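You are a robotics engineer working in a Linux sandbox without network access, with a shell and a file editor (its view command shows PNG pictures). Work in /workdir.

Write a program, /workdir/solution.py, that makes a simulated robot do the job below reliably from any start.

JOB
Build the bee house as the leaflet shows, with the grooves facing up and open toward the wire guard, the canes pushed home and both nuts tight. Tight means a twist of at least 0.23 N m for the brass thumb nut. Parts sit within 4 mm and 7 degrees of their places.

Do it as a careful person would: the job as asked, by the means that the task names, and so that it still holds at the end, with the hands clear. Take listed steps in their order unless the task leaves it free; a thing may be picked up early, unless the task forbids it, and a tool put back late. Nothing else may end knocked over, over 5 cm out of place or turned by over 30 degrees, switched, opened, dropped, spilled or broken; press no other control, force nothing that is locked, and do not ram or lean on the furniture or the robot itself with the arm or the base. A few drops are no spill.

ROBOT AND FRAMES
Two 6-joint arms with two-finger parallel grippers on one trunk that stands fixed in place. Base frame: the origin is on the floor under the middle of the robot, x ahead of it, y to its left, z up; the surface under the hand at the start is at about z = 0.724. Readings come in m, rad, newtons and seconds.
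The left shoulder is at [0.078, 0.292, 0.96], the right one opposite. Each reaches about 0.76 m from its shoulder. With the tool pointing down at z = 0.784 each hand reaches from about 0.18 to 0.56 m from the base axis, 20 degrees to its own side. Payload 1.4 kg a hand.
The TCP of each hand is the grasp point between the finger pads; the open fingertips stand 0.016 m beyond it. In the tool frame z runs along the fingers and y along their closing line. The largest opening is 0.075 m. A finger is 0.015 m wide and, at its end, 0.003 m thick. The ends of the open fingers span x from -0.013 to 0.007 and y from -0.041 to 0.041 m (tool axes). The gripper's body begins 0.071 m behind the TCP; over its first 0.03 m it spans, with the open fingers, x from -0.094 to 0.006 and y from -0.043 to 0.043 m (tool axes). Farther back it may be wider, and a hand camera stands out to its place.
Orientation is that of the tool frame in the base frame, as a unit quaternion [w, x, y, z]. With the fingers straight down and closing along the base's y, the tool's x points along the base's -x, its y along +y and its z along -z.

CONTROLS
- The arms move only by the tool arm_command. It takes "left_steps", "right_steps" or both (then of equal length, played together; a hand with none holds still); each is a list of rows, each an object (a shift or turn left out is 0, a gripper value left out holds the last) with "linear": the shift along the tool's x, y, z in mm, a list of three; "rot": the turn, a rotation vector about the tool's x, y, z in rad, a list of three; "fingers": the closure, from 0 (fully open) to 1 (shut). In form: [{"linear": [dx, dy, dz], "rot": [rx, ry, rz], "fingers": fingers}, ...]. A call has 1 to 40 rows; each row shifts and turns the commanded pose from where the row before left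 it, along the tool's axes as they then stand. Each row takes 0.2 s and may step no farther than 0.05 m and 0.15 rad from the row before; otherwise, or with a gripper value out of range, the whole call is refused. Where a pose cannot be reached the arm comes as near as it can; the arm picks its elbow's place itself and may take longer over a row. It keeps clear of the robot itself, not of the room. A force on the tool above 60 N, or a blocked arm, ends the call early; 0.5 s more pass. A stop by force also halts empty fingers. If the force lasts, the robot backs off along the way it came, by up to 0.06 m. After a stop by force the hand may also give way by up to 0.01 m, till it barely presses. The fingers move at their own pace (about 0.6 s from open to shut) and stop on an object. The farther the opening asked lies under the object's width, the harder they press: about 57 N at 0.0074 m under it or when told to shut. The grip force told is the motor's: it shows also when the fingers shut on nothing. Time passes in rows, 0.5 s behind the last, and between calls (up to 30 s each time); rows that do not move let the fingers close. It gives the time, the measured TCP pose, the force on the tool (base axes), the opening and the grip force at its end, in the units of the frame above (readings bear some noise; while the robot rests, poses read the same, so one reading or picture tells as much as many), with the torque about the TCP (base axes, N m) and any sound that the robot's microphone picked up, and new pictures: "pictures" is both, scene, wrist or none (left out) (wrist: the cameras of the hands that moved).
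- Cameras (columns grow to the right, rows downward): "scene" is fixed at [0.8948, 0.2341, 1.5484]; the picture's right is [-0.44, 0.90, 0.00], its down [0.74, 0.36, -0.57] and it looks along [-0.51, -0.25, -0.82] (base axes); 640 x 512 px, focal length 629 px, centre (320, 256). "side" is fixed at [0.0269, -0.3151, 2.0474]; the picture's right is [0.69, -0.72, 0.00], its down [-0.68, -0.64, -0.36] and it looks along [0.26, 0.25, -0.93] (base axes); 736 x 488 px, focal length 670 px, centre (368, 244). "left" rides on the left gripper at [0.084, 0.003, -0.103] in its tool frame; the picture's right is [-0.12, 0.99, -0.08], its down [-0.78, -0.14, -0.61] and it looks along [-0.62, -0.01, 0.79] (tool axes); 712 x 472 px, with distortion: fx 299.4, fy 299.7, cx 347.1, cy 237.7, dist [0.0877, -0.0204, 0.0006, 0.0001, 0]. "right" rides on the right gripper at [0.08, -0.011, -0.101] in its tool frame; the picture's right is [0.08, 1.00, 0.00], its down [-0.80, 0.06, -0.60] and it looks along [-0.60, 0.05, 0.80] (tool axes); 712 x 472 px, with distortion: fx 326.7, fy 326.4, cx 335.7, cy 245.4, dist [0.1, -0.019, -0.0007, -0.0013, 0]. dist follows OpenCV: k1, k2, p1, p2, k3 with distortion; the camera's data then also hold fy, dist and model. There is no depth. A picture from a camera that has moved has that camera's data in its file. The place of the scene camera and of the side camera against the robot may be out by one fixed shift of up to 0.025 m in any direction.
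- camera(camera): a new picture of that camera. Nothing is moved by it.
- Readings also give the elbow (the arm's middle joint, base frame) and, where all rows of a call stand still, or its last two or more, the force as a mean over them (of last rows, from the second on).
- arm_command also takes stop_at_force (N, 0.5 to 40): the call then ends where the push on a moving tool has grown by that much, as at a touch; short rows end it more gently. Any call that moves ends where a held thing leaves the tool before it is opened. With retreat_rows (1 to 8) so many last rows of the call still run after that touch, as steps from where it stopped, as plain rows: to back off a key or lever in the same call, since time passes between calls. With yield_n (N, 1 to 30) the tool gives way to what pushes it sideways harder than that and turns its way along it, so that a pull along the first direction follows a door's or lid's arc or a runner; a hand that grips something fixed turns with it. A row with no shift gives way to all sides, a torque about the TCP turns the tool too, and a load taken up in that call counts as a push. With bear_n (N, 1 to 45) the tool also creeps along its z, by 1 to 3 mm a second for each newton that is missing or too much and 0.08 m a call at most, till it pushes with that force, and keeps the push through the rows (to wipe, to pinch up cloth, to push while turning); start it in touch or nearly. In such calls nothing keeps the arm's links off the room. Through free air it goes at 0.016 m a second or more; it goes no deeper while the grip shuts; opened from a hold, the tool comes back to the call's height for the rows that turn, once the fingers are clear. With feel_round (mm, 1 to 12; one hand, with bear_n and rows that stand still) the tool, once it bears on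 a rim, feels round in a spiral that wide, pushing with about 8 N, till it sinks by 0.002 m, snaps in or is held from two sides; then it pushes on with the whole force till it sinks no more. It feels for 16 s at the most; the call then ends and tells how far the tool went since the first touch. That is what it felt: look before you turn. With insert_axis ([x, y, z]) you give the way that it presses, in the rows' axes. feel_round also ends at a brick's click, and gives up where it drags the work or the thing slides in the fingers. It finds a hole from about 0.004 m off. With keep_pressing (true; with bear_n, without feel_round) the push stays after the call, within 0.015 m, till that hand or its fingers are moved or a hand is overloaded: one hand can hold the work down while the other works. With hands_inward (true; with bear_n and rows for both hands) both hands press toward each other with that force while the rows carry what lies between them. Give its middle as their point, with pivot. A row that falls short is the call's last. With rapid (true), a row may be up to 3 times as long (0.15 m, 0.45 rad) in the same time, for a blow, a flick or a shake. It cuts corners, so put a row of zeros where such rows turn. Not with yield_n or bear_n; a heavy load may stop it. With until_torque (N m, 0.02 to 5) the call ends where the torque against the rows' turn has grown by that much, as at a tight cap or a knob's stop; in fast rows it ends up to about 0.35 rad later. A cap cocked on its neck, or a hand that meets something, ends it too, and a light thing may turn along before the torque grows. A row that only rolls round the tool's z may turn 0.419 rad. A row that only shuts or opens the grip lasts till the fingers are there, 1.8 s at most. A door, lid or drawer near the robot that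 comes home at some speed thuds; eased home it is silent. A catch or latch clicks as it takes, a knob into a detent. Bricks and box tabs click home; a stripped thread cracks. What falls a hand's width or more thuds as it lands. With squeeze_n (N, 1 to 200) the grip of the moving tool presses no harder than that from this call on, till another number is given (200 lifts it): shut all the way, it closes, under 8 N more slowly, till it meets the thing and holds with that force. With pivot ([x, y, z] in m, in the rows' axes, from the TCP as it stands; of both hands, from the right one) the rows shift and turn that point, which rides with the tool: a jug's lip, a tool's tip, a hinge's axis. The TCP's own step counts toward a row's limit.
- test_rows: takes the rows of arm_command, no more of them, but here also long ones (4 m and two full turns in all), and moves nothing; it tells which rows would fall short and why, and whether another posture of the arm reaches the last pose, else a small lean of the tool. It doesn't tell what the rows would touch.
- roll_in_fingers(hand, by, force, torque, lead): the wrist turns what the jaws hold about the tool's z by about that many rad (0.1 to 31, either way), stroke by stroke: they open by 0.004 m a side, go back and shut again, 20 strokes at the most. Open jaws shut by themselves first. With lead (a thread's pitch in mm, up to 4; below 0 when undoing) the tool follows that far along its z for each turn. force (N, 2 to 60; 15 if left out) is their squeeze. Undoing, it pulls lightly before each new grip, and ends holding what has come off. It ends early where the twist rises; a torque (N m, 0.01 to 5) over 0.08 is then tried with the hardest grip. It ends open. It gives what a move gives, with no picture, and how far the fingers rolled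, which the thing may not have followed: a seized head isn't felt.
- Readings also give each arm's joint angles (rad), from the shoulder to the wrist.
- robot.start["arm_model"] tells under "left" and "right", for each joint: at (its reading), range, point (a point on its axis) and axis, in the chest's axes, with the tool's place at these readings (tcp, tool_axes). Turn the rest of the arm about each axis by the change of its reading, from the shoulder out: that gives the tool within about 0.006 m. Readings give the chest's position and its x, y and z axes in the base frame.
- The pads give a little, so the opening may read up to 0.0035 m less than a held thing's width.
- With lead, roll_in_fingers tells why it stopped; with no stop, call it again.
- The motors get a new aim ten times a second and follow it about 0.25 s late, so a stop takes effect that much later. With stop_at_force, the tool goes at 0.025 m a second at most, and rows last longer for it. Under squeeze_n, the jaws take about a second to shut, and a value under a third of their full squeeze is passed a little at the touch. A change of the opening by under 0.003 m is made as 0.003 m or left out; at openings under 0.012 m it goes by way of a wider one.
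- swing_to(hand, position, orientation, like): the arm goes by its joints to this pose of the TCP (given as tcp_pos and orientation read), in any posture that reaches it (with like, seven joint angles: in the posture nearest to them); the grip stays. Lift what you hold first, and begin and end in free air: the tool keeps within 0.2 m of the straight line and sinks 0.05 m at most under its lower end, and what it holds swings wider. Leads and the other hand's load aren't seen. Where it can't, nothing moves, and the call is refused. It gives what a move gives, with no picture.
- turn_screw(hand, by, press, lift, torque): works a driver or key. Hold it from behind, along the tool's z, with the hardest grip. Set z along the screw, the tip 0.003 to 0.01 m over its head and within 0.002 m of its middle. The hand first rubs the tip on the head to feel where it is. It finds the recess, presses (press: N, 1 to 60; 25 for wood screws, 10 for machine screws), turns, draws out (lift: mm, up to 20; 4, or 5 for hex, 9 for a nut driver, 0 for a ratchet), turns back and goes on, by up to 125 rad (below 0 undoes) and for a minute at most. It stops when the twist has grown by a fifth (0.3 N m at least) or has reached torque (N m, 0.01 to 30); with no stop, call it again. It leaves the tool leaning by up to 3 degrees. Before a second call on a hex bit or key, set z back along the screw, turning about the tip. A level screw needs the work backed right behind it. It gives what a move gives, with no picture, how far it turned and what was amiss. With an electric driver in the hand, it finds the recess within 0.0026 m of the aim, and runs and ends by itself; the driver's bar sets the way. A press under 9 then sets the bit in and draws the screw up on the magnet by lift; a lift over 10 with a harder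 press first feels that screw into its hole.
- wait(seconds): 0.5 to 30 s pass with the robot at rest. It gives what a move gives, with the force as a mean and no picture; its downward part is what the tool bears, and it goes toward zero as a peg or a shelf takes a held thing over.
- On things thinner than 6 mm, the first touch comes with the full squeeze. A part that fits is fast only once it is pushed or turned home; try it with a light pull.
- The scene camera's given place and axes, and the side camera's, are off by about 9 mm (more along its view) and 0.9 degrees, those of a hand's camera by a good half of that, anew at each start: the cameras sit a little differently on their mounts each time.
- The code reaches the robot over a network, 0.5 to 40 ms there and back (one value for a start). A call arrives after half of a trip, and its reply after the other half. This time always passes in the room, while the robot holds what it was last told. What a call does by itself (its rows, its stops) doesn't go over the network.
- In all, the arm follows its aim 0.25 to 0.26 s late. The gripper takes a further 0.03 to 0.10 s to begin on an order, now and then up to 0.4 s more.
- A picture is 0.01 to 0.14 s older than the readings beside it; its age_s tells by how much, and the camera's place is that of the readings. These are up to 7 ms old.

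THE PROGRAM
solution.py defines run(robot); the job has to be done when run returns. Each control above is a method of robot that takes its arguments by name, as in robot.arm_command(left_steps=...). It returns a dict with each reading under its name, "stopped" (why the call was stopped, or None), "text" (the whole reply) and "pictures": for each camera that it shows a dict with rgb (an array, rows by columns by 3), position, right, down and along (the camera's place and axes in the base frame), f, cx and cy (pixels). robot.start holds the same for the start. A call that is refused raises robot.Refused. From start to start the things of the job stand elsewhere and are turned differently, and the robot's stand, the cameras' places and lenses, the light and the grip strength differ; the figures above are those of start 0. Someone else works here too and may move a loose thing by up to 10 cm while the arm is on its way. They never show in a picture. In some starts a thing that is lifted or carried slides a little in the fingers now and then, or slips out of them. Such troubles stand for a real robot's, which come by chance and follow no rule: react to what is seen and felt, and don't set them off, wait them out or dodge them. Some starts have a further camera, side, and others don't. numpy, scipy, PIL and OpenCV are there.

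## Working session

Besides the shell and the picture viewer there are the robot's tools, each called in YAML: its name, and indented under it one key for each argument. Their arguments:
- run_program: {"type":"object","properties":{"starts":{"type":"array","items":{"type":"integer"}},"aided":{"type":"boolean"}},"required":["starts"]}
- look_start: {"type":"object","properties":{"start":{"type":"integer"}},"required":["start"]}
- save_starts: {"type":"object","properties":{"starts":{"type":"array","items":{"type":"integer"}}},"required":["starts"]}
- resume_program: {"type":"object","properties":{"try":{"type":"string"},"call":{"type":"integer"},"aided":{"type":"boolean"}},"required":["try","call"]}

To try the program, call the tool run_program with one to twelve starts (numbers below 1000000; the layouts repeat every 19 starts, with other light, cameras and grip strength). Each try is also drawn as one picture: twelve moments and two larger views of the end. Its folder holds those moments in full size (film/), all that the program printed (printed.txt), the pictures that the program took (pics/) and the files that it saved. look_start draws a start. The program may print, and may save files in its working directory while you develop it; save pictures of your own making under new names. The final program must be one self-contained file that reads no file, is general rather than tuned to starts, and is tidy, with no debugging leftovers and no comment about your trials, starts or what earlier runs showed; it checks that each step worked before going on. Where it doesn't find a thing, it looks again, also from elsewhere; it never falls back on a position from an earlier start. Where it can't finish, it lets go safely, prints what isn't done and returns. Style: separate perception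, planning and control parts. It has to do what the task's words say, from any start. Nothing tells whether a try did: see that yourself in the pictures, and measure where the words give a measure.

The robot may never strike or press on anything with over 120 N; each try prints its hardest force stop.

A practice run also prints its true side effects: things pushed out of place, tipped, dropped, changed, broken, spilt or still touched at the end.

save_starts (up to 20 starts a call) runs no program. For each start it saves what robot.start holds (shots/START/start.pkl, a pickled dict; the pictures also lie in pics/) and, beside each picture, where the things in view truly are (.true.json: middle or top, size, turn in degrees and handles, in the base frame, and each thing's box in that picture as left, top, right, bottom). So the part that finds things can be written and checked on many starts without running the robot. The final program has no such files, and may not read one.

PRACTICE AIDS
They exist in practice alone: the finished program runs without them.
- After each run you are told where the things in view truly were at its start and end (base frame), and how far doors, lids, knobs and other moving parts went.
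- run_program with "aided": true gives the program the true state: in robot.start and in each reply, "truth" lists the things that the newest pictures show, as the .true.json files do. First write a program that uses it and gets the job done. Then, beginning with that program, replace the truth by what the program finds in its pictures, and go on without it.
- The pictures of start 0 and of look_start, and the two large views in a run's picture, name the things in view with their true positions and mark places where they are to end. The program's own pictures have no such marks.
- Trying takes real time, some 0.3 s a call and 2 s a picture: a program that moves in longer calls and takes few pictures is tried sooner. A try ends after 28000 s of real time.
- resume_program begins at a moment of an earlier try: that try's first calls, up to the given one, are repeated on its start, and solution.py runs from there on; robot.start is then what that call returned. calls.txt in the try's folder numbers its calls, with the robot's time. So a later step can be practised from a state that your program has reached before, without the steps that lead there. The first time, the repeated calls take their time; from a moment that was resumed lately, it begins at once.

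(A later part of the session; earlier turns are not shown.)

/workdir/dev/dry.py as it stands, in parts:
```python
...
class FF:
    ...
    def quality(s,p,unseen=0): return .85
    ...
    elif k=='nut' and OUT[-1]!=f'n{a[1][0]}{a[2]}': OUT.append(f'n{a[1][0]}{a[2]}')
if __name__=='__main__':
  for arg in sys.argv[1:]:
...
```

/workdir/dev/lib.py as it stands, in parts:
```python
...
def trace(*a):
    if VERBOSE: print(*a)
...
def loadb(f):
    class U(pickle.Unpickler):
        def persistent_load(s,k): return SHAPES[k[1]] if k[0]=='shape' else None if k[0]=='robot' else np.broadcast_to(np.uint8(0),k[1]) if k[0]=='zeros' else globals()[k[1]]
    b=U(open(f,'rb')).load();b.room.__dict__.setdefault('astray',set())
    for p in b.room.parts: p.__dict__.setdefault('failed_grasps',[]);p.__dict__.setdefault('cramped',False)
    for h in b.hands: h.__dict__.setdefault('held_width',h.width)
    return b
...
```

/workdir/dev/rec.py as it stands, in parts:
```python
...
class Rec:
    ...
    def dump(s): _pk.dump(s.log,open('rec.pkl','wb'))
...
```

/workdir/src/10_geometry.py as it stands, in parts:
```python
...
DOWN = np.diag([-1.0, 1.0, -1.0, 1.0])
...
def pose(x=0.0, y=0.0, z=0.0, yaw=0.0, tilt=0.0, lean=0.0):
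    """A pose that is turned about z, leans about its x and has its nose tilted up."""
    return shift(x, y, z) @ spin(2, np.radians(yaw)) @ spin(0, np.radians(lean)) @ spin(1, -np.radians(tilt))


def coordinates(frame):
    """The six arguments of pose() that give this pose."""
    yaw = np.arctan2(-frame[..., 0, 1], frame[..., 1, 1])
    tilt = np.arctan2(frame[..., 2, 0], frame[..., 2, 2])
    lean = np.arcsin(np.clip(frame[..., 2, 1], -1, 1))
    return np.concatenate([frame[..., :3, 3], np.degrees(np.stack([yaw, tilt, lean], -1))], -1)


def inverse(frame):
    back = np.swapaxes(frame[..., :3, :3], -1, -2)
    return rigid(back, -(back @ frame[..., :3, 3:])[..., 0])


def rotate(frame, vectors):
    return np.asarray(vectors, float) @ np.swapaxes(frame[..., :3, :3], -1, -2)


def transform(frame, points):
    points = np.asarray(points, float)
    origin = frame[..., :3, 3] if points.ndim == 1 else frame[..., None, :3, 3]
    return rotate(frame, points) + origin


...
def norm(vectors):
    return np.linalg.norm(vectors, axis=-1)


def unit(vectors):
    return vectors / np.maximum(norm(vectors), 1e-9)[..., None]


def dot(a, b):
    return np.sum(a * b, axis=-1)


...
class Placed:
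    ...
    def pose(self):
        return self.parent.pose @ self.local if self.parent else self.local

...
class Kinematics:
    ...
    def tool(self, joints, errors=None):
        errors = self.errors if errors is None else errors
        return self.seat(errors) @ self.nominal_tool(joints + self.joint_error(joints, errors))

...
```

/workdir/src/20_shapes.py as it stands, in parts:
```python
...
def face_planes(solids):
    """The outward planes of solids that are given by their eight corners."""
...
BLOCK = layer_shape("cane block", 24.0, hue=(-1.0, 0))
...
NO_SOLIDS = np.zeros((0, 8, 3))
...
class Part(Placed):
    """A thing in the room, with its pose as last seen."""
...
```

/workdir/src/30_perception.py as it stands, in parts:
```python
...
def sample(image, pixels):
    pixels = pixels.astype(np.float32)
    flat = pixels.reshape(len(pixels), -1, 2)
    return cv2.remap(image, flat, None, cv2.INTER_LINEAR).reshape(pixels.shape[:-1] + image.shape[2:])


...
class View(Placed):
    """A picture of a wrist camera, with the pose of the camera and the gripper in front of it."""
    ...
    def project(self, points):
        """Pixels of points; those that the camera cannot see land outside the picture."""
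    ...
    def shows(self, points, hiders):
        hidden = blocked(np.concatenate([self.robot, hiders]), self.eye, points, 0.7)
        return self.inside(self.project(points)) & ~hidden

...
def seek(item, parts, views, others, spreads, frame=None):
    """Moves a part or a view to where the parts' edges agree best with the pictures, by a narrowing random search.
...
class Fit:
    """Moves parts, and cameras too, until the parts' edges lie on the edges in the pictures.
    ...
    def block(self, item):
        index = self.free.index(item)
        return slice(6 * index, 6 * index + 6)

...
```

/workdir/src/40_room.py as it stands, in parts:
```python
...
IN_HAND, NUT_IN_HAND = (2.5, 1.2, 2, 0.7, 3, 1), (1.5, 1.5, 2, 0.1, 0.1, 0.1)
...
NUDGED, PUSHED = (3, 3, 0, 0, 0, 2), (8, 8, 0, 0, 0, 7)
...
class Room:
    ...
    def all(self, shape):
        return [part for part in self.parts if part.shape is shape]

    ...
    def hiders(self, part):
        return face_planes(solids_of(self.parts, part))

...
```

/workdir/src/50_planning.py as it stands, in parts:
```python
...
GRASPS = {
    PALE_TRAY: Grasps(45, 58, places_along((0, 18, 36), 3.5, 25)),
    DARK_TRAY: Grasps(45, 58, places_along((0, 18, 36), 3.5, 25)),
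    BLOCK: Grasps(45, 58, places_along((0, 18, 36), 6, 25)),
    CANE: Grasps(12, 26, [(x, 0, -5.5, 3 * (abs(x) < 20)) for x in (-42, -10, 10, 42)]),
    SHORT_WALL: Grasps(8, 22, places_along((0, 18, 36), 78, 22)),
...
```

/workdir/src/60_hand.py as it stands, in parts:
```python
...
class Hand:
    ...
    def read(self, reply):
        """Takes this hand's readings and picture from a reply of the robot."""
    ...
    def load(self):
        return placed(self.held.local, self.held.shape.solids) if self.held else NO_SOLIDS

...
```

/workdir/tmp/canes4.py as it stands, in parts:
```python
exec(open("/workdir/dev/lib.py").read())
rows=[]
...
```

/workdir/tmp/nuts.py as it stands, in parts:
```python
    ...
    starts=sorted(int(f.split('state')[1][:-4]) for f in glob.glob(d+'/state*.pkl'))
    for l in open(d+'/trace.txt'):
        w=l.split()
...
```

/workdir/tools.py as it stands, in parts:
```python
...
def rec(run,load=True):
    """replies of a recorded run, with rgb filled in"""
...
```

View /workdir/tmp/a.png

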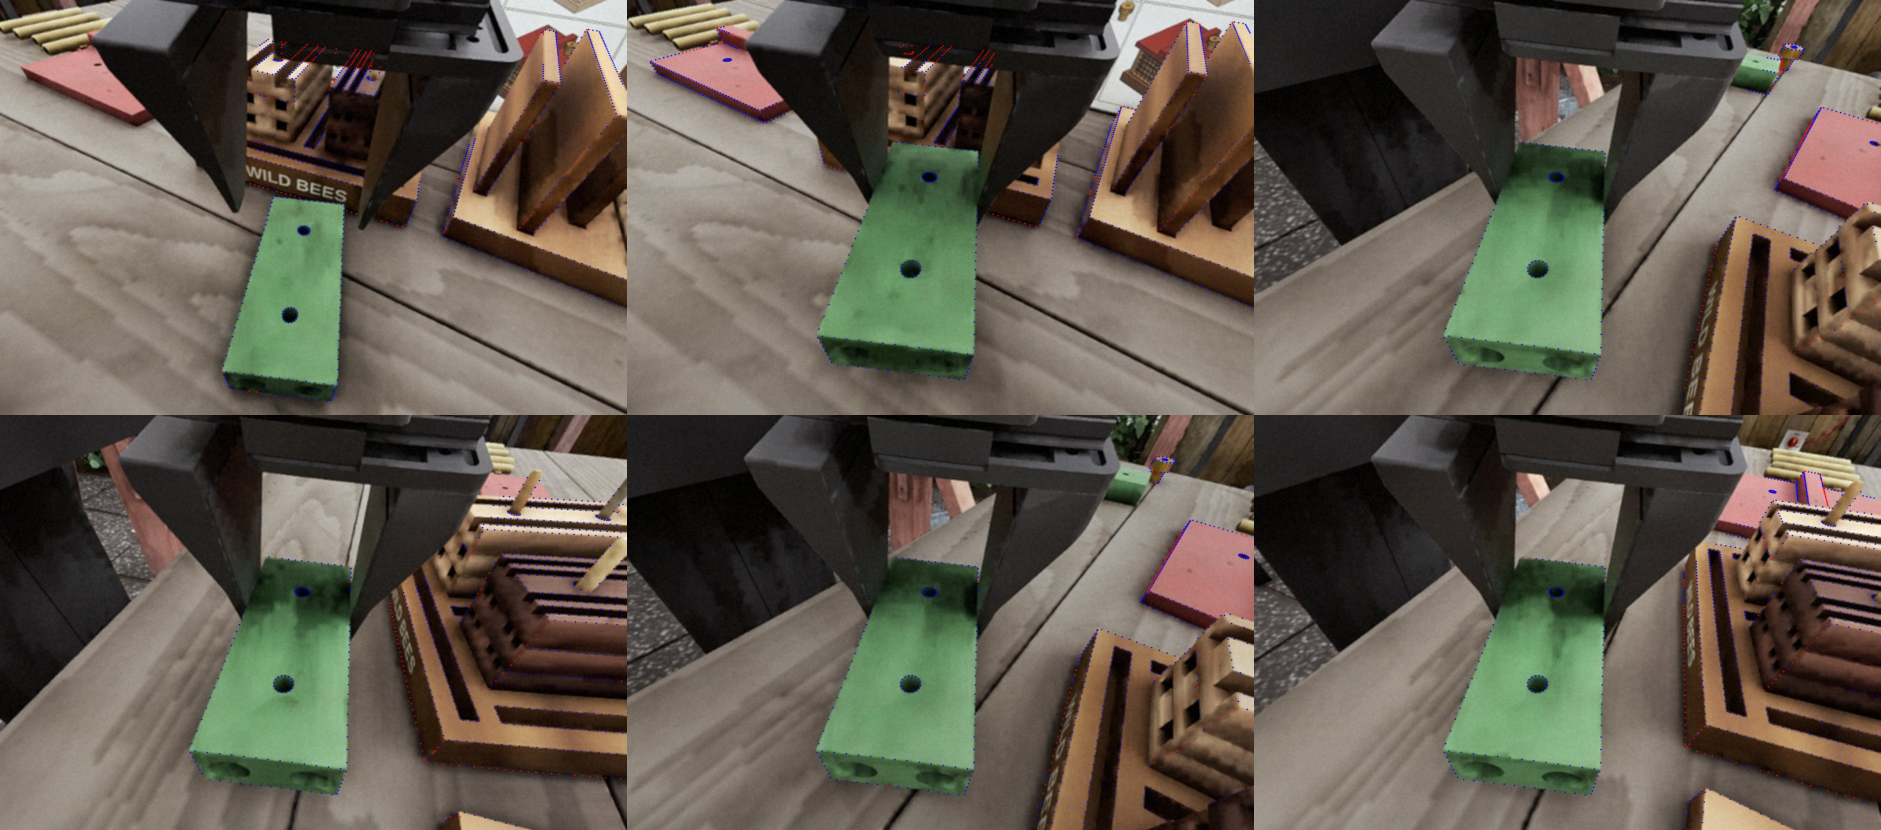

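```bash
cd /workdir && grep -l "bore_evidence" tmp/*.py dev/*.py; cat dev/rec.py dev/full.py dev/lib.py | cut -c1-220; du -sh runs/078_start204/rec.pkl; nproc; free -g | head -2; df -h . | tail -1
```

```text
tmp/all.py
tmp/e2.py
tmp/e3.py

import pickle as _pk, time as _tm, os as _os, traceback as _tb
np.set_printoptions(precision=2,suppress=True,linewidth=200)
_LOG=[]
def _fmt(a):
    if isinstance(a,np.ndarray): return '['+' '.join(f'{v:.1f}' if abs(v)>=1 else f'{v:.2f}' for v in a.ravel())+']'
    if isinstance(a,(float,np.floating)): return f'{a:.2f}'
    return str(a)
def trace(*a):
    with open('trace.txt','a') as f: f.write(f'{max(len(_LOG)-1,0)} '+' '.join(map(_fmt,a))+'\n')
def trace_look(b,hands,focus,fit):
    held=[h.held for h in hands if h.held]
    trace('    look',*[x for h in hands for x in (h.side[0],(h.pose-h.arm.tool(h.joints))[:3,3])],*[f"{'*' if p in focus or p in held else ''}{p.shape.name[:2]+p.shape.name[-2:]}:{fit.quality(p):.2f}/{fit.seen[p]:.0f}" f
    for h in hands:
        v=h.view;im=cv2.resize(v.rgb[...,::-1],None,fx=2,fy=2,interpolation=cv2.INTER_CUBIC)
        for p in fit.parts:
            e=visible_edges(p,v,face_planes(solids_of(b.room.parts,p)))
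            if not len(e): continue
            px,off,tr,sh=match_edges(e,v,1.5)
            for u,o,t in zip(v.project(e['point'])*2+.5,off,tr): cv2.circle(im,tuple(int(round(a*8)) for a in u),9,(255,0,0) if abs(o)<1 and t>.4 else (0,0,255),-1,cv2.LINE_AA,3)
        cv2.imwrite(f'o{len(_LOG)-1:04d}_{h.side[0]}.jpg',im[::-1,::-1],[cv2.IMWRITE_JPEG_QUALITY,85])
def _offset(b,part,goal):
    miss=(inverse(b.floor.pose)@part.pose-goal.seat)[:3,3]
    return miss@goal.way_out,miss-(miss@goal.way_out)*goal.way_out
class Rec:
    def __init__(s,robot):
        s._r=robot;s.start=robot.start;s.Refused=robot.Refused;s.log=_LOG;s.log.append(('start',{},s.strip(robot.start)));s.spent=0
    def strip(s,r):
        if not isinstance(r,dict): return r
        r=dict(r);P={}
        for k,v in (r.get('pictures') or {}).items():
            P[k]={a:b for a,b in v.items() if a!='rgb'};P[k]['file']=f'k{len(s.log):04d}_{k}.jpg'
            cv2.imwrite(P[k]['file'],np.asarray(v['rgb'],np.uint8)[...,::-1],[cv2.IMWRITE_JPEG_QUALITY,96,cv2.IMWRITE_JPEG_SAMPLING_FACTOR,cv2.IMWRITE_JPEG_SAMPLING_FACTOR_444])
        r['pictures']=P
        return r
    def __getattr__(s,name):
        f=getattr(s._r,name)
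        def call(**kw):
            t=_tm.time();r=f(**kw);s.spent+=_tm.time()-t;s.log.append((name,kw,s.strip(r)));return r
        return call
    def dump(s): _pk.dump(s.log,open('rec.pkl','wb'))
class _P(_pk.Pickler):
    def persistent_id(s,o):
        if isinstance(o,Shape): return ('shape',o.name)
        if isinstance(o,Rec): return ('robot','')
        if isinstance(o,type) and globals().get(o.__name__) is o and o.__module__==Shape.__module__: return ('class',o.__name__)
        if isinstance(o,np.ndarray) and o.size>100000: return ('zeros',o.shape)
def save(b,name=None):
    with open(f'state{len(_LOG)-1}.pkl','wb') as f: _P(f).dump(b)
def load(path,robot):
    shapes={v.name:v for v in list(globals().values()) if isinstance(v,Shape)}
    class U(_pk.Unpickler):
        def persistent_load(s,k): return shapes[k[1]] if k[0]=='shape' else robot if k[0]=='robot' else np.broadcast_to(np.uint8(0),k[1]) if k[0]=='zeros' else globals()[k[1]]
    return U(open(path,'rb')).load()
def run(robot):
    robot=Rec(robot);t0=_tm.time()
    try: main(robot)
    except Exception: trace(_tb.format_exc(-2));print('CRASH')
    finally: robot.dump();print('real',round(_tm.time()-t0),'in calls',round(robot.spent),'calls',len(_LOG))
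def resumed(robot,*cases):
    for run,n in cases:
        b=load(f'/workdir/runs/{run}/state{n}.pkl',robot)
        if all(norm(h.reading[:3,3]-1000*np.array(robot.start[h.side+'_tcp_pos']))<3 for h in b.hands if h.side+'_tcp_pos' in robot.start):
            b.room.__dict__.setdefault('astray',set())
            for p in b.room.parts: p.__dict__.setdefault('failed_grasps',[]);p.__dict__.setdefault('cramped',False)
            for h in b.hands: h.__dict__.setdefault('held_width',GRASPS[h.held.shape].width if h.held else 0);h.picture=None
            trace('resumed',run,n);return b

import glob,os,sys,pickle,json,time
for _f in sorted(glob.glob('/workdir/src/*.py')): exec(compile(open(_f).read(),_f,'exec'))
import tools
VERBOSE=False
def trace(*a):
    if VERBOSE: print(*a)
np.set_printoptions(precision=2,suppress=True,linewidth=200)
def overlay(view,parts,others=None,scale=2,crop=True,match=False):
    im=cv2.resize(view.rgb[...,::-1],None,fx=scale,fy=scale,interpolation=cv2.INTER_CUBIC);allp=[]
    for p in parts:
        so=np.concatenate([np.zeros((0,8,3))]+[o.solids for o in (others if others is not None else parts) if o is not p])
        e=visible_edges(p,view,face_planes(so))
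        if not len(e): continue
        uv=(view.project(e['point'])+.5)*scale-.5;allp.append(uv)
        px,off,tr,sh=match_edges(e,view,1.5)
        for u,o,t in zip(uv,off,tr): cv2.circle(im,tuple(int(round(a*8)) for a in u),9,(255,0,0) if abs(o)<1 and t>.4 else (0,0,255),-1,cv2.LINE_AA,3)
    if crop and allp:
        a=np.concatenate(allp);lo=np.maximum(a.min(0)-40,0).astype(int);hi=(a.max(0)+40).astype(int);im=im[lo[1]:hi[1],lo[0]:hi[0]]
    return im[::-1,::-1].copy()
def pack(ims,width=1900,out='tmp/a.png'):
    rows=[[]];w=0
    for i in ims:
        if w+i.shape[1]>width and rows[-1]: rows.append([]);w=0
        rows[-1].append(i);w+=i.shape[1]+4
    M=np.zeros((sum(max(i.shape[0] for i in r)+4 for r in rows),max(sum(i.shape[1]+4 for i in r) for r in rows),3),np.uint8);y=0
    for r in rows:
        x=0
        for i in r: M[y:y+i.shape[0],x:x+i.shape[1]]=i;x+=i.shape[1]+4
        y+=max(i.shape[0] for i in r)+4
    cv2.imwrite(out,M)
def truth(s):
    things={}
    for f in glob.glob(f'/workdir/shots/{s}/pics/*.true.json'):
        for t in json.load(open(f))['things']: things[(t['name'],tuple(t['centre']))]=t
    return list(things.values())
class FakeRobot:
    def __init__(s,start): s.start=start
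def load_views(run,n=99):
    L=tools.rec(run);R=FakeRobot(L[0][2]);H={s:Hand(R,s) for s in ('left','right')};V=[]
    for name,kw,r in L[:n+1]:
        for s,h in H.items():
            if s+'_tcp_pos' in r: h.read(r)
            if s in (r.get('pictures') or {}): V.append(View(r['pictures'][s],h.arm,h.joints,h.width))
    return H,V
def srun(s): return ('013' if s<10 else '014')+f'_start{s}'
def survey_data(s,redo=False):
    H,V=load_views(srun(s));f=f'/workdir/tmp/cal{s}.pkl'
    if redo or not os.path.exists(f):
        C=Calibration(V);good=np.bincount(C.point_of,C.misfit<1)>=3
        pickle.dump(([(h.arm.errors,h.arm.bracket) for h in H.values()],[v.pose for v in V],C.table,C.points[good],np.bincount(C.view_of,C.misfit<1).astype(int),C.state),open(f,'wb'))
    E,P,table,pts,cnt,state=pickle.load(open(f,'rb'))
    for h,e in zip(H.values(),E): h.arm.errors,h.arm.bracket=e
    for v,p in zip(V,P): v.pose=p
    return H,V,table,pts,cnt,state
def ortho(V,height,low=(100,-620),high=(800,560),cell=1.5):
    g=np.mgrid[high[0]:low[0]:-cell,high[1]:low[1]:-cell];P=np.dstack([*g,np.full(g.shape[1:],height)])
    tot=np.zeros(P.shape);W=np.zeros(P.shape[:2])
    for v in V:
        px=v.project(P);si=v.eye-P;w=(si[...,2]/dot(si,si)*300)**8*v.inside(px)*(sample(v.clear,px)>0)
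        tot+=w[...,None]*sample(v.rgb,px);W+=w
    im=(tot/(W[...,None]+1e-12)).astype(np.uint8)[...,::-1].copy()
    return im,(lambda p:np.stack([(high[1]-np.asarray(p)[...,1])/cell,(high[0]-np.asarray(p)[...,0])/cell],-1))
def drawpart(im,to,p,txt='',col=(255,0,0)):
    b=p.shape.bounds;c=transform(p.pose,[[b[0,0],b[0,1],0],[b[1,0],b[0,1],0],[b[1,0]+10,0,0],[b[1,0],b[1,1],0],[b[0,0],b[1,1],0]])
    cv2.polylines(im,[(to(c)*8).astype(np.int32)],True,col,1,cv2.LINE_AA,3)
    if txt: cv2.putText(im,txt,tuple((to(p.pose[:3,3])-[16,0]).astype(int)),0,0.45,(0,0,0),3);cv2.putText(im,txt,tuple((to(p.pose[:3,3])-[16,0]).astype(int)),0,0.45,(255,255,255),1)
SHAPES={v.name:v for v in list(globals().values()) if isinstance(v,Shape)}
def load_room(s):
    H,V=load_views(srun(s));E,P,table,parts,clutter=pickle.load(open(f'/workdir/tmp/room{s}.pkl','rb'))
    for h,e in zip(H.values(),E): h.arm.errors,h.arm.bracket=e
    for v,p in zip(V,P): v.pose=p
    R=Room.__new__(Room);R.table=table;R.parts=[Part(SHAPES[n],p) for n,p in parts];R.clutter=clutter;R.sightings={}
    return H,V,R
def drawroom(V,R,cell=2.0,txt=''):
    im,to=ortho(V,R.table+12,(120,-680),(860,580),cell)
    for p in R.parts: drawpart(im,to,p)
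    for c in R.clutter: cv2.rectangle(im,tuple(to(c[0]).astype(int)),tuple(to(c[7]).astype(int)),(0,0,255),1)
    cv2.putText(im,str(txt),(5,25),0,0.9,(0,255,255),2)
    return im
def load_state(run,n=None):
    d=sorted(glob.glob(f'/workdir/runs/{run}*'))[-1]
    f=f'{d}/state{n}.pkl' if n is not None else max(glob.glob(d+'/state*.pkl'),key=lambda p:int(p.split('state')[1][:-4]))
    class U(pickle.Unpickler):
        def persistent_load(s,k): return SHAPES[k[1]] if k[0]=='shape' else None if k[0]=='robot' else np.broadcast_to(np.uint8(0),k[1]) if k[0]=='zeros' else globals()[k[1]]
    return U(open(f,'rb')).load()
def moves(run):
    """(side, aim joints, reached joints, last two aim steps, reply)"""
    L=tools.rec(run,False);out=[]
    def T(r,s): return rigid(Rotation.from_quat(r[s+'_orientation'],scalar_first=True).as_matrix(),1000*np.array(r[s+'_tcp_pos']))
    for s in ('left','right'):
        K=Kinematics(s);aim=T(L[0][2],s);st=np.zeros(6)
        for i,(n,kw,r) in enumerate(L):
            if s+'_steps' not in kw: continue
            for row in kw[s+'_steps']:
                q0=K.nominal_joints(aim);aim=aim@twist(np.r_[row.get('linear',[0,0,0]),row.get('rot',[0,0,0])].astype(float));st=np.clip(st+(K.nominal_joints(aim)-q0)/.006,-1,1)
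            if r['stopped']: aim=T(r,s);continue
            out.append((s,i,K.nominal_joints(aim),K.nominal_joints(T(r,s)),st,(T(r,s)-aim)[:3,3],r))
    return out
def view_at(run,n,b):
    d=os.path.basename(sorted(glob.glob(f'/workdir/runs/{run}*'))[-1]);L=tools.rec(d,False);P=L[n][2]['pictures'];side=[k for k in P if k in('left','right')][0];p=P[side];p['rgb']=cv2.imread(p['file'])[...,::-1].copy()
    h=b.hands[side=='right'];h.read([r for _,_,r in L[:n+1] if side+'_tcp_pos' in r][-1])
    return View(p,h.arm,h.joints,h.width)
def rectify(v,frame,xs,ys,res=0.2):
    g=np.mgrid[xs[1]:xs[0]:-res,ys[1]:ys[0]:-res];P=transform(frame,np.dstack([*g,0*g[0]]).reshape(-1,3)).reshape(*g.shape[1:],3)
    im=cv2.remap(v.rgb[...,::-1].copy(),v.project(P).astype(np.float32),None,cv2.INTER_CUBIC)
    for x in range(int(np.ceil(xs[0]/10))*10,xs[1],10): r=int((xs[1]-x)/res);cv2.line(im,(0,r),(8,r),(0,0,255));cv2.putText(im,str(x),(10,r+4),0,.4,(0,0,255));im[r,::6]=(0,0,255)
    for y in range(int(np.ceil(ys[0]/10))*10,ys[1],10): r=int((ys[1]-y)/res);cv2.putText(im,str(y),(r-8,14),0,.4,(0,0,255));im[::6,min(r,im.shape[1]-1)]=(0,0,255)
    return im
def loadb(f):
    class U(pickle.Unpickler):
        def persistent_load(s,k): return SHAPES[k[1]] if k[0]=='shape' else None if k[0]=='robot' else np.broadcast_to(np.uint8(0),k[1]) if k[0]=='zeros' else globals()[k[1]]
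    b=U(open(f,'rb')).load();b.room.__dict__.setdefault('astray',set())
    for p in b.room.parts: p.__dict__.setdefault('failed_grasps',[]);p.__dict__.setdefault('cramped',False)
    for h in b.hands: h.__dict__.setdefault('held_width',h.width)
    return b
def why(b,hand,tool,width,*left):
    ob=np.concatenate([b.planner.obstacles(hand.held,*left),b.planner.other(hand).solids]);q=hand.arm.joints(tool);S=arm_solids(hand.arm,q,tool,width,hand.load)
    g=np.array([gaps(S[:,None],x[None]) for x in ob]);i,j=np.unravel_index(g.argmin(),g.shape)
    return f'gap {g.min():.1f} own {j} vs {ob[i].mean(0).round()} margin {hand.arm.margin(q):.2f} q {q}'
1.5M	runs/078_start204/rec.pkl
2
               total        used        free      shared  buff/cache   available
Mem:               3           0           2           0           0           3
/dev/vda        252G   16G   66G  20% /
```

```bash
cd /workdir && sed -n '/^class View/,/^def visible_edges/p' src/30_perception.py | head -90; grep -n "^def seek" -A6 src/30_perception.py; grep -n "^class Fit" -A14 src/30_perception.py; sed -n 1,30p src/40_room.py | grep "="; grep -n "BORE_\|^BLOCK" src/20_shapes.py; ls -d runs/0[5-7]*_start* | wc -l
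```

```text
class View(Placed):
    """A picture of a wrist camera, with the pose of the camera and the gripper in front of it."""

    def __init__(self, picture, arm, joints, width, other_arm=NO_SOLIDS):
        super().__init__(arm.tool(joints) @ arm.mount())
        self.rgb, self.arm, self.joints = np.asarray(picture["rgb"], np.uint8), arm, joints
        self.gripper, self.other_arm = face_planes(gripper_solids(width)), face_planes(other_arm)
        self.chest = face_planes(CHEST_SOLID[None])
        self.focal = picture["f"]
        self.matrix = np.array([[self.focal, 0, picture["cx"]], [0, picture.get("fy", self.focal), picture["cy"]],
                                [0, 0, 1.0]])
        self.distortion = np.array(picture.get("dist", np.zeros(5)), float)
        self.bracket = inverse(arm.nominal_tool(joints)) @ camera_pose(picture)

    @property
    def eye(self):
        return self.pose[:3, 3]

    @property
    def robot(self):
        """The face planes of those parts of the robot that may be in the picture."""
        return np.concatenate([self.gripper @ self.arm.mount() @ inverse(self.pose), self.other_arm, self.chest])

    def project(self, points):
        """Pixels of points; those that the camera cannot see land outside the picture."""
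        local = transform(inverse(self.pose), points)
        depth = np.maximum(local[..., 2], 1.0)
        x, y = local[..., 0] / depth, local[..., 1] / depth
        k1, k2, p1, p2, k3 = self.distortion
        square = x * x + y * y
        bounded = np.minimum(square, 2.5)
        radial = 1 + bounded * (k1 + bounded * (k2 + bounded * k3))
        bent = np.stack([x * radial + 2 * p1 * x * y + p2 * (square + 2 * x * x),
                         y * radial + 2 * p2 * x * y + p1 * (square + 2 * y * y)], -1)
        pixels = bent * np.diag(self.matrix)[:2] + self.matrix[:2, 2]
        return np.where(((local[..., 2] > 20) & (square < 2.5))[..., None], pixels, -100.0)

    def inside(self, pixels, border=3):
        return ((pixels > border) & (pixels < np.array(self.rgb.shape[1::-1]) - 1 - border)).all(-1)

    def shows(self, points, hiders):
        hidden = blocked(np.concatenate([self.robot, hiders]), self.eye, points, 0.7)
        return self.inside(self.project(points)) & ~hidden

    def rays(self, pixels):
        """Directions of pixels in the camera's frame, with a depth of one."""
        flat = cv2.undistortPointsIter(np.reshape(pixels, (-1, 1, 2)).astype(float), self.matrix, self.distortion,
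                                       None, None, (cv2.TERM_CRITERIA_COUNT, 12, 0))
        return np.column_stack([flat[:, 0], np.ones(len(flat))])

    @cached_property
    def colours(self):
        """Brightness and two colour differences, lightly smoothed."""
        mix = np.float32([[0.3, 0.5, 0.2], [0.9, -0.9, 0], [0.45, 0.45, -0.9]])
        return cv2.GaussianBlur(self.rgb.astype(np.float32) @ mix.T, (0, 0), 0.6)

    @cached_property
    def field(self):
        return cv2.GaussianBlur(edge_field(self.colours)[..., :4], (0, 0), 1.2)

    @cached_property
    def clear(self):
        """Mask of the pixels that the gripper leaves free."""
        mask = np.ones(self.rgb.shape[:2], np.uint8)
        rows, columns = np.mgrid[:mask.shape[0]:4, :mask.shape[1]:4]
        far = transform(self.pose, 1000 * self.rays(np.stack([columns, rows], -1)))
        free = ~blocked(self.robot, self.eye, far, 2.0)
        return cv2.resize(free.reshape(rows.shape).astype(np.uint8), mask.shape[::-1], interpolation=cv2.INTER_NEAREST)


def visible_edges(part, view, hiders):
153:def seek(item, parts, views, others, spreads, frame=None):
154-    """Moves a part or a view to where the parts' edges agree best with the pictures, by a narrowing random search.
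155-
156-    The spreads of the search are taken in the given frame, else in that of the part or view.
157-    """
158-    chance, scale = np.random.default_rng(0), np.r_[spreads[:3], np.radians(spreads[3:])]
159-    frame, samples = item.pose if frame is None else frame, []
182:class Fit:
183-    """Moves parts, and cameras too, until the parts' edges lie on the edges in the pictures.
184-
185-    `spreads` tells for each part or view that may move how far it may be (mm and degrees, in its own
186-    frame) from its present pose, or from that in `priors`; `others` are the parts that may hide them.
187-    """
188-
189-    def __init__(self, parts, views, others, spreads, reaches=(4, 3, 2, 1, 0.5, 0.5), priors=None):
190-        self.parts, self.views, self.others = parts, views, others
191-        self.free = list(spreads)
192-        self.priors = [priors[item] if priors else item.local for item in self.free]
193-        self.stiffness = np.concatenate([np.r_[s[:3], np.radians(s[3:])] for s in spreads.values()]) ** -2.0
194-        for reach in reaches:
195-            self.improve(reach)
196-
# =============================================================================
# =============================================================================
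KIT = {FLOOR: 1, LOADED_RACK: 1, STAND: 1, ROOF: 1, PALE_TRAY: 3, BLOCK: 2, DARK_TRAY: 3, CANE: 4, NUT: 2}
FLAT_PARTS = (PALE_TRAY, DARK_TRAY, BLOCK, ROOF)
LOOK_ALIKE = {PALE_TRAY: DARK_TRAY, DARK_TRAY: PALE_TRAY}
IN_HAND, NUT_IN_HAND = (2.5, 1.2, 2, 0.7, 3, 1), (1.5, 1.5, 2, 0.1, 0.1, 0.1)
SLID_IN_HAND, SWUNG_IN_HAND = (3, 1.2, 5, 0.7, 5, 1), (2.5, 0, 2.5, 0, 22, 0)
IN_SLOT, IN_SEAT = (0.7, 0.4, 0.5, 1.5, 0.4, 0.4), (0.5, 0.5, 0.5, 0.7, 0.7, 0.7)
ON_TABLE, ON_THREAD = (1.5, 1.5, 0.4, 0.2, 0.2, 1), (0.3, 0.3, 1.5, 0, 0, 0)
NUDGED, PUSHED = (3, 3, 0, 0, 0, 2), (8, 8, 0, 0, 0, 7)
TUMBLED, WEDGED, IN_LINE = (3, 3, 3, 7, 7, 4), (5, 6, 6, 12, 5, 3), (0.1, 1, 0.5, 0.1, 0.3, 1)
CAMERA_SHIFT, CAMERA_DRIFT = (3, 3, 3, 0, 0, 0), (2, 2, 2, 0.5, 0.5, 0.5)
    edges = visible_edges(part, view, hiders)
    lone = part.shape is CANE and all(norm(other.middle - part.middle) > 75 for other in alike)
121:SLOT_DEPTH, STACK_TOP, WALL_TOP, BORE_Y, BORE_Z, BORE_DEPTH = 14.0, 98.0, 102.0, 12.4, 12.0, 94.0
237:BLOCK = layer_shape("cane block", 24.0, hue=(-1.0, 0))
96
```

```bash
cd /workdir && cat > tmp/bore1.py <<'E'
exec(open("/workdir/dev/lib.py").read())
import re
def patch(block,view,hiders):
    out=[]
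    for end in (-1,1):
        z,y=np.mgrid[26:-2.1:-.5,-24:24.1:.5];P=transform(block.pose,np.dstack([0*z+51*end,y*end,z]).reshape(-1,3))
        c=transform(block.pose,[51*end,0,14]);sight=view.eye-c
        size=12*view.focal*end*dot(sight,block.pose[:3,0])/dot(sight,sight)
        pts=transform(block.pose,[(51*end,yy,zz) for yy in(-15,0,15) for zz in (12,16)])
        if size>3 and view.shows(pts,hiders).all():
            out.append(dict(end=end,size=size,dir=unit(rotate(inverse(block.pose),sight))*[end,end,1],im=sample(view.colours,view.project(P))[:,0].reshape(z.shape).astype(np.float32),old=None))
    return out
def one(d):
    name=os.path.basename(d);T=open(d+'/trace.txt').read().split('\n');out=[]
    states=sorted(int(f.split('state')[1][:-4]) for f in glob.glob(d+'/state*.pkl'))
    if not states or states[0]>12: return []
    L=tools.rec(name,False)
    def view(b,n,side):
        p=dict(L[n][2]['pictures'][side]);p['rgb']=cv2.imread(p['file'])[...,::-1].copy();h=b.hands[side=='right'];h.read([r for _,_,r in L[:n+1] if side+'_tcp_pos' in r][-1]);return View(p,h.arm,h.joints,h.width)
    b=loadb(f'{d}/state{states[0]}.pkl');blocks=b.room.all(BLOCK)
    for n in range(9):
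        for side in('left','right'):
            v=view(b,n,side)
            for i,k in enumerate(blocks):
                hid=b.room.hiders(k)
                if not patch(k,v,hid): continue
                p=Part(BLOCK,k.pose);others=[o for o in b.room.parts if o is not k]
                seek(p,[p],[v],others,(3,3,1,0,0,0));f=Fit([p],[v],others,{p:(2,2,2,.3,.3,.5)})
                if f.quality(p)>.6: out+=[dict(o,run=name,n=n,side=side,kind='survey',id=i) for o in patch(p,v,hid)]
    cur=None;seq=10
    for l in T:
        if ' PLAN ' in l or 'placed' in l or 'slide' in l: cur=None
        m=re.match(r'(\d+) PLAN cane block (\w+) \S+ \[(.*?)\] \[(.*?)\]',l)
        if m:
            g=np.array(m[4].split(),float);G=GRASPS[BLOCK].tools;C=np.array([coordinates(t@DOWN)[[0,3,4]] for t in G]);e=C-g;e[:,1]=(e[:,1]+180)%360-180
            x,y,yaw=map(float,m[3].split());seq+=1;cur=dict(side=m[2],pose=pose(x,y,b.room.table,yaw),g=G[norm(e).argmin()],held=False,last=-1,count=0)
        if cur and re.match(r'\d+ +width 4[345]',l): cur['held']=True
        m=re.match(r'(\d+) +look (\w) \[.*?\] \S*cack',l) or re.match(r'(\d+) +look (\w) \[.*?\] .*\*cack',l)
        if cur and m and m[2]==cur['side'][0]:
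            n=int(m[1])
            if cur['side'] not in (L[n][2].get('pictures') or {}): continue
            v=view(b,n,cur['side']);h=b.hands[cur['side']=='right']
            if cur['held'] and h.width>47: cur=None;continue
            if cur['count']>5: continue
            cur['count']+=1
            p=Part(BLOCK,h.arm.tool(h.joints)@inverse(cur['g']) if cur['held'] else cur['pose'])
            seek(p,[p],[v],[],IN_HAND if cur['held'] else NUDGED);f=Fit([p],[v],[],{p:IN_HAND})
            if f.quality(p)>.6: out+=[dict(o,run=name,n=n,side=cur['side'],kind='held' if cur['held'] else 'hover',id=seq) for o in patch(p,v,face_planes(NO_SOLIDS))]
    return out
ds=sorted(glob.glob('/workdir/runs/0[4-7]*_start*'))[int(sys.argv[1])::2];A=[]
for d in ds:
    if not os.path.exists(d+'/trace.txt') or not os.path.exists(d+'/k0001_left.jpg'): continue
    try: A+=one(d)
    except Exception as e: print(d,repr(e)[:100])
pickle.dump(A,open(f'tmp/bore{sys.argv[1]}.pkl','wb'));print(len(A),len({a['run'] for a in A}))
E
export OMP_NUM_THREADS=1 OPENBLAS_NUM_THREADS=1; time (./py tmp/bore1.py 0 | tail -4 & ./py tmp/bore1.py 1 | tail -4; wait)
```

```text
/workdir/runs/061_start133 KeyError('left')
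443 45
/workdir/runs/076_start186 KeyError('left')
484 46
real	0m47.355s
user	1m20.852s
sys	0m8.579s
```

```bash
cd /workdir && cat > tmp/bore2.py <<'E'
import pickle,numpy as np,cv2,sys
from scipy.ndimage import map_coordinates as mc
A=pickle.load(open('tmp/bore0.pkl','rb'))+pickle.load(open('tmp/bore1.pkl','rb'))
def S(a,y,z): y,z=np.broadcast_arrays(y,z);return mc(a['im'],[(26-z)*2,(y+24)*2],order=1)
for a in A:
    l,m,r=[S(a,y+np.array([-2,0,2.])[:,None],12+np.array([0,2,4.])).mean()+5 for y in(-12.4,0,12.4)];a['old']=max(l,r)/m
def mont(B,key,out='tmp/a.png',cols=18):
    ims=[]
    for a in B:
        im=np.clip(a['im']/np.median(a['im'][10:45,8:-8])*130,0,255).astype(np.uint8);im=np.vstack([im,np.zeros((12,im.shape[1]),np.uint8)]);cv2.putText(im,f"{a[key]:.2f} {a['size']:.0f}{a['kind'][:2]}",(1,66),0,.36,255);ims.append(np.pad(im,((0,2),(0,4))))
    while len(ims)%cols: ims.append(ims[0]*0)
    cv2.imwrite(out,np.vstack([np.hstack(ims[i:i+cols]) for i in range(0,len(ims),cols)]))
if __name__=='__main__':
    B=sorted([a for a in A if a['size']>4],key=lambda a:a['old']);print(len(B),np.histogram([a['old'] for a in B],np.arange(.2,1.3,.05))[0])
    mont([a for a in B if .64<a['old']<.97][:252],'old')
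E
python3 tmp/bore2.py
```

```text
791 [48 41 41 29 31 34 26 21 13 20  7 11 12  8 13 14 24 51 52 37 27]
```

View /workdir/tmp/a.png

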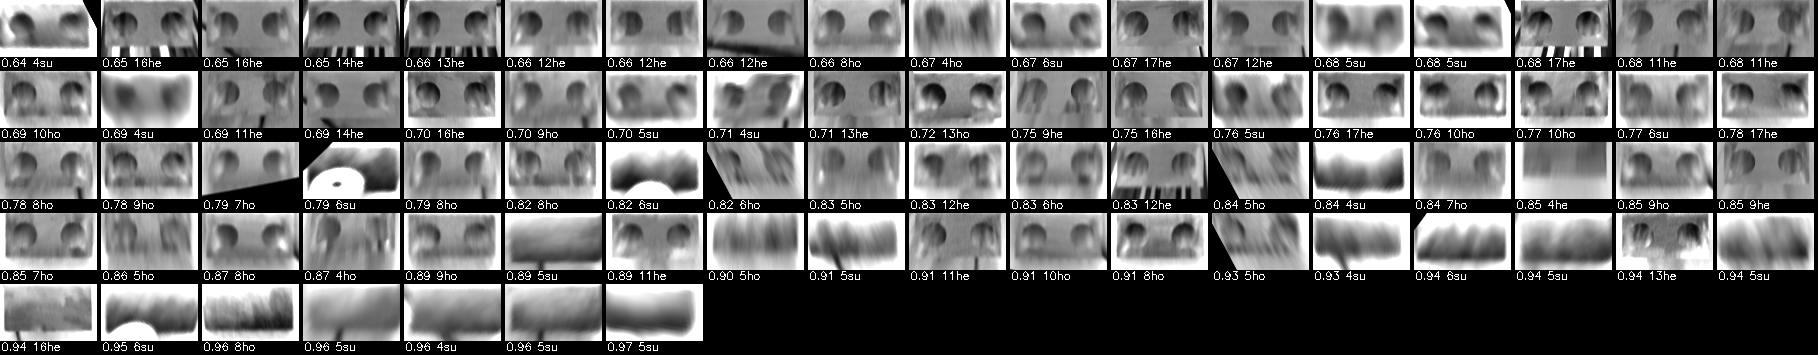

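```bash
cd /workdir && cat > tmp/bore3.py <<'E'
import sys;sys.path.insert(0,'tmp')
from bore2 import *
B=[a for a in A if a['size']>4]
def f1(a,dys,dzs):
    l,m,r=[S(a,y+np.array(dys,float)[:,None],12+np.array(dzs,float)).mean(1)+5 for y in(-12.4,0,12.4)]
    return max(l.min(),r.min())/m.mean()
def f2(a,dys,dzs):
    l,m,r=[S(a,y+np.array(dys,float)[:,None],12+np.array(dzs,float))+5 for y in(-12.4,0,12.4)]
    return max((l/m.mean(0)).min(),(r/m.mean(0)).min())
def f3(a,dys,dzs):
    l,m,r=[S(a,y+np.array(dys,float)[:,None],12+np.array(dzs,float)).mean(1)+5 for y in(-12.4,0,12.4)]
    return (l.min()+r.min())/2/m.mean()
bins=np.arange(.6,1.07,.03);print(' '*34,bins.round(2))
for f in(f1,f2,f3):
  for dys,dzs in(((-3,0,3),(0,2,4)),((-3.5,0,3.5),(1,3)),((-4,-2,0,2,4),(1,2.5,4)),((-4,-2,0,2,4),(0,1.5,3))):
    print(f.__name__,f'{str(dys)+str(dzs):31}'[:31],' '.join(f'{c:4d}' for c in np.histogram([f(a,dys,dzs) for a in B],bins)[0]))
for a in B: a['new']=f1(a,(-4,-2,0,2,4),(0,1.5,3))
mont(sorted([a for a in B if .68<a['new']<.97],key=lambda a:a['new'])[:200],'new')
E
python3 tmp/bore3.py
```

```text
                                   [0.6  0.63 0.66 0.69 0.72 0.75 0.78 0.81 0.84 0.87 0.9  0.93 0.96 0.99
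 1.02 1.05]
f1 (-3, 0, 3)(0, 2, 4)                6    7    9    6    2    6    5    4    3    8    6    7   17   24   26
f1 (-3.5, 0, 3.5)(1, 3)              10    5    3    3    5    7    5    3    6    7    7   12   15   24   32
f1 (-4, -2, 0, 2, 4)(1, 2.5, 4)       5    5    4    6    2    5    2    6    4    9    9    8   19   25   26
f1 (-4, -2, 0, 2, 4)(0, 1.5, 3)       4    9    4    5    8    5    4    6    6    5    9   13   22   23   26
f2 (-3, 0, 3)(0, 2, 4)                4    6    1    2    3    4    5    7    7    8   11   16   23   22   40
f2 (-3.5, 0, 3.5)(1, 3)               3    3    9    3    4    4    3    7    6    8    7   15   22   22   32
f2 (-4, -2, 0, 2, 4)(1, 2.5, 4)       4    3    4    1    4    3    4    5    7    4   17   19   25   23   43
f2 (-4, -2, 0, 2, 4)(0, 1.5, 3)       5    5    4    4    2    6    5    6    8   12    9   26   21   15   38
f3 (-3, 0, 3)(0, 2, 4)                7    3    6    3    7    6   11   14   14   20   32   35   30   41   36
f3 (-3.5, 0, 3.5)(1, 3)               2    3    6    5    9    5   13   13   18   28   27   34   32   45   25
f3 (-4, -2, 0, 2, 4)(1, 2.5, 4)       7    3    6    7    4    1   16   15   19   22   40   36   40   34   28
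f3 (-4, -2, 0, 2, 4)(0, 1.5, 3)       5    7    5    7    5    9   15   15   19   27   28   39   38   37   24
```

View /workdir/tmp/a.png

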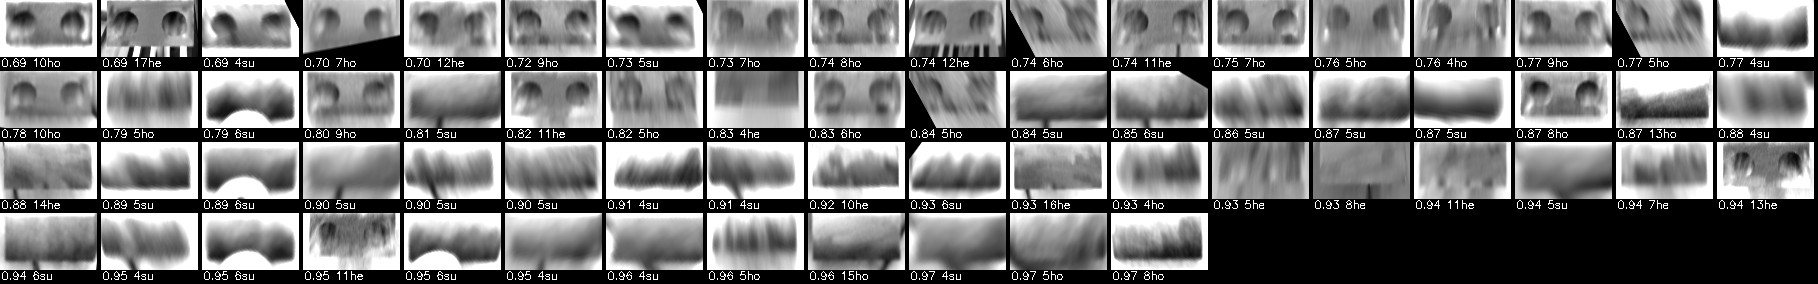

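```bash
cd /workdir && cat > tmp/bore4.py <<'E'
import sys;sys.path.insert(0,'tmp')
from bore2 import *
import itertools
B=[a for a in A if a['size']>4]
def f1(a,dys,dzs):
    l,m,r=[S(a,y+np.array(dys,float)[:,None],12+np.array(dzs,float)).mean(1)+5 for y in(-12.4,0,12.4)]
    return max(l.min(),r.min())/m.mean()
for a in B: a['new']=f1(a,(-4,-2,0,2,4),(0,1.5,3));a['lab']=a['new']<=.68
M=sorted([a for a in B if .68<a['new']<.97],key=lambda a:a['new'])
for i in [*range(17),18,21,23,24,26,27,33,53,57]: M[i]['lab']=True
lab=np.array([a['lab'] for a in B]);w=np.array([min(a['size']-3,9) for a in B])
def rows(a,ys,ms,zs):
    zs=12+np.array(zs,float);l,r,m=[S(a,np.array(y,float)[:,None],zs)+5 for y in(-np.array(ys),ys,ms)];return l,r,m
def g1(a,*k): l,r,m=rows(a,*k);return (np.maximum(l.min(0),r.min(0))/m.mean(0)).min()
def g2(a,*k): l,r,m=rows(a,*k);return (np.maximum(l.mean(0),r.mean(0))/m.mean(0)).min()
def g3(a,*k): l,r,m=rows(a,*k);return (np.maximum(l.min(0),r.min(0))/m.min(0)).min()
def g4(a,*k): l,r,m=rows(a,*k);return (np.maximum(l.min(0),r.min(0))/m.min(0)).mean()
def g5(a,*k): l,r,m=rows(a,*k);return max((l.min(0)/m.min(0)).min(),(r.min(0)/m.min(0)).min())
def g6(a,*k): l,r,m=rows(a,*k);return max(l.mean(),r.mean())/m.mean()
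R=[]
def score(v,half=.08):
    return min((np.sum(w*np.clip(1-np.where(lab,1,-1)*np.clip((t-v)/half,-1,1),0,2)**2),t) for t in np.arange(.7,1,.01))
print('old',score(np.array([a['old'] for a in B])))
for f in(g1,g2,g3,g4,g5,g6):
  for k in itertools.product(((9,11),(8.5,10.5,12.5),(9,12,15),(8.5,10.5,12.5,14.5)),((-3,0,3),(-4,-2,0,2,4)),((0,2,4),(0,2,4,6),(1,3,5),(0,1.5,3,4.5,6))):
    v=np.array([f(a,*k) for a in B]);R.append((*score(v),f.__name__,k,v))
R.sort(key=lambda r:r[0])
for s,t,n,k,v in R[:14]: print(f'{s:.1f} {t:.2f}',n,k,'bore max',np.sort(v[lab])[-3:].round(2),'plain min',np.sort(v[~lab])[:4].round(2),'big',np.sort(v[lab&(w>4)])[-1:].round(2),np.sort(v[~lab&(w>4)])[:1].round(2))
for a,x in zip(B,R[0][-1]): a['best']=x
mont(sorted([a for a in B if abs(a['best']-R[0][1])<.1],key=lambda a:a['best']),'best')
E
python3 tmp/bore4.py
```

```text
old (np.float64(114.67322939457), np.float64(0.9300000000000002))
5.9 0.81 g2 ((9, 12, 15), (-4, -2, 0, 2, 4), (0, 2, 4, 6)) bore max [0.77 0.77 0.79] plain min [0.82 0.85 0.85 0.85] big [0.76] [0.89]
6.1 0.81 g2 ((9, 12, 15), (-3, 0, 3), (0, 1.5, 3, 4.5, 6)) bore max [0.78 0.78 0.79] plain min [0.82 0.83 0.85 0.86] big [0.74] [0.89]
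6.5 0.81 g2 ((9, 12, 15), (-3, 0, 3), (0, 2, 4, 6)) bore max [0.78 0.78 0.81] plain min [0.81 0.84 0.85 0.86] big [0.74] [0.89]
7.2 0.81 g2 ((9, 12, 15), (-4, -2, 0, 2, 4), (0, 1.5, 3, 4.5, 6)) bore max [0.77 0.77 0.79] plain min [0.81 0.83 0.85 0.85] big [0.76] [0.87]
8.5 0.70 g1 ((9, 12, 15), (-3, 0, 3), (0, 2, 4, 6)) bore max [0.67 0.68 0.7 ] plain min [0.71 0.71 0.77 0.77] big [0.63] [0.79]
9.5 0.80 g5 ((9, 11), (-3, 0, 3), (0, 2, 4, 6)) bore max [0.77 0.79 0.82] plain min [0.82 0.83 0.84 0.85] big [0.75] [0.86]
10.0 0.70 g1 ((9, 12, 15), (-4, -2, 0, 2, 4), (0, 2, 4, 6)) bore max [0.67 0.67 0.7 ] plain min [0.7  0.71 0.77 0.77] big [0.65] [0.77]
10.3 0.71 g1 ((9, 12, 15), (-3, 0, 3), (1, 3, 5)) bore max [0.68 0.72 0.74] plain min [0.74 0.75 0.76 0.77] big [0.64] [0.75]
11.8 0.74 g3 ((9, 12, 15), (-3, 0, 3), (0, 2, 4, 6)) bore max [0.71 0.72 0.77] plain min [0.74 0.76 0.78 0.81] big [0.63] [0.81]
11.9 0.70 g1 ((9, 12, 15), (-3, 0, 3), (0, 1.5, 3, 4.5, 6)) bore max [0.67 0.68 0.7 ] plain min [0.71 0.71 0.76 0.76] big [0.67] [0.76]
12.3 0.76 g1 ((9, 11), (-3, 0, 3), (0, 1.5, 3, 4.5, 6)) bore max [0.74 0.74 0.8 ] plain min [0.78 0.78 0.79 0.81] big [0.74] [0.82]
12.4 0.80 g5 ((9, 11), (-3, 0, 3), (0, 1.5, 3, 4.5, 6)) bore max [0.77 0.82 0.83] plain min [0.83 0.83 0.84 0.85] big [0.75] [0.86]
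12.9 0.82 g3 ((9, 11), (-3, 0, 3), (0, 2, 4, 6)) bore max [0.77 0.82 0.86] plain min [0.83 0.83 0.84 0.85] big [0.75] [0.9]
13.0 0.70 g1 ((9, 12, 15), (-4, -2, 0, 2, 4), (0, 1.5, 3, 4.5, 6)) bore max [0.67 0.67 0.7 ] plain min [0.7  0.71 0.75 0.76] big [0.66] [0.75]
```

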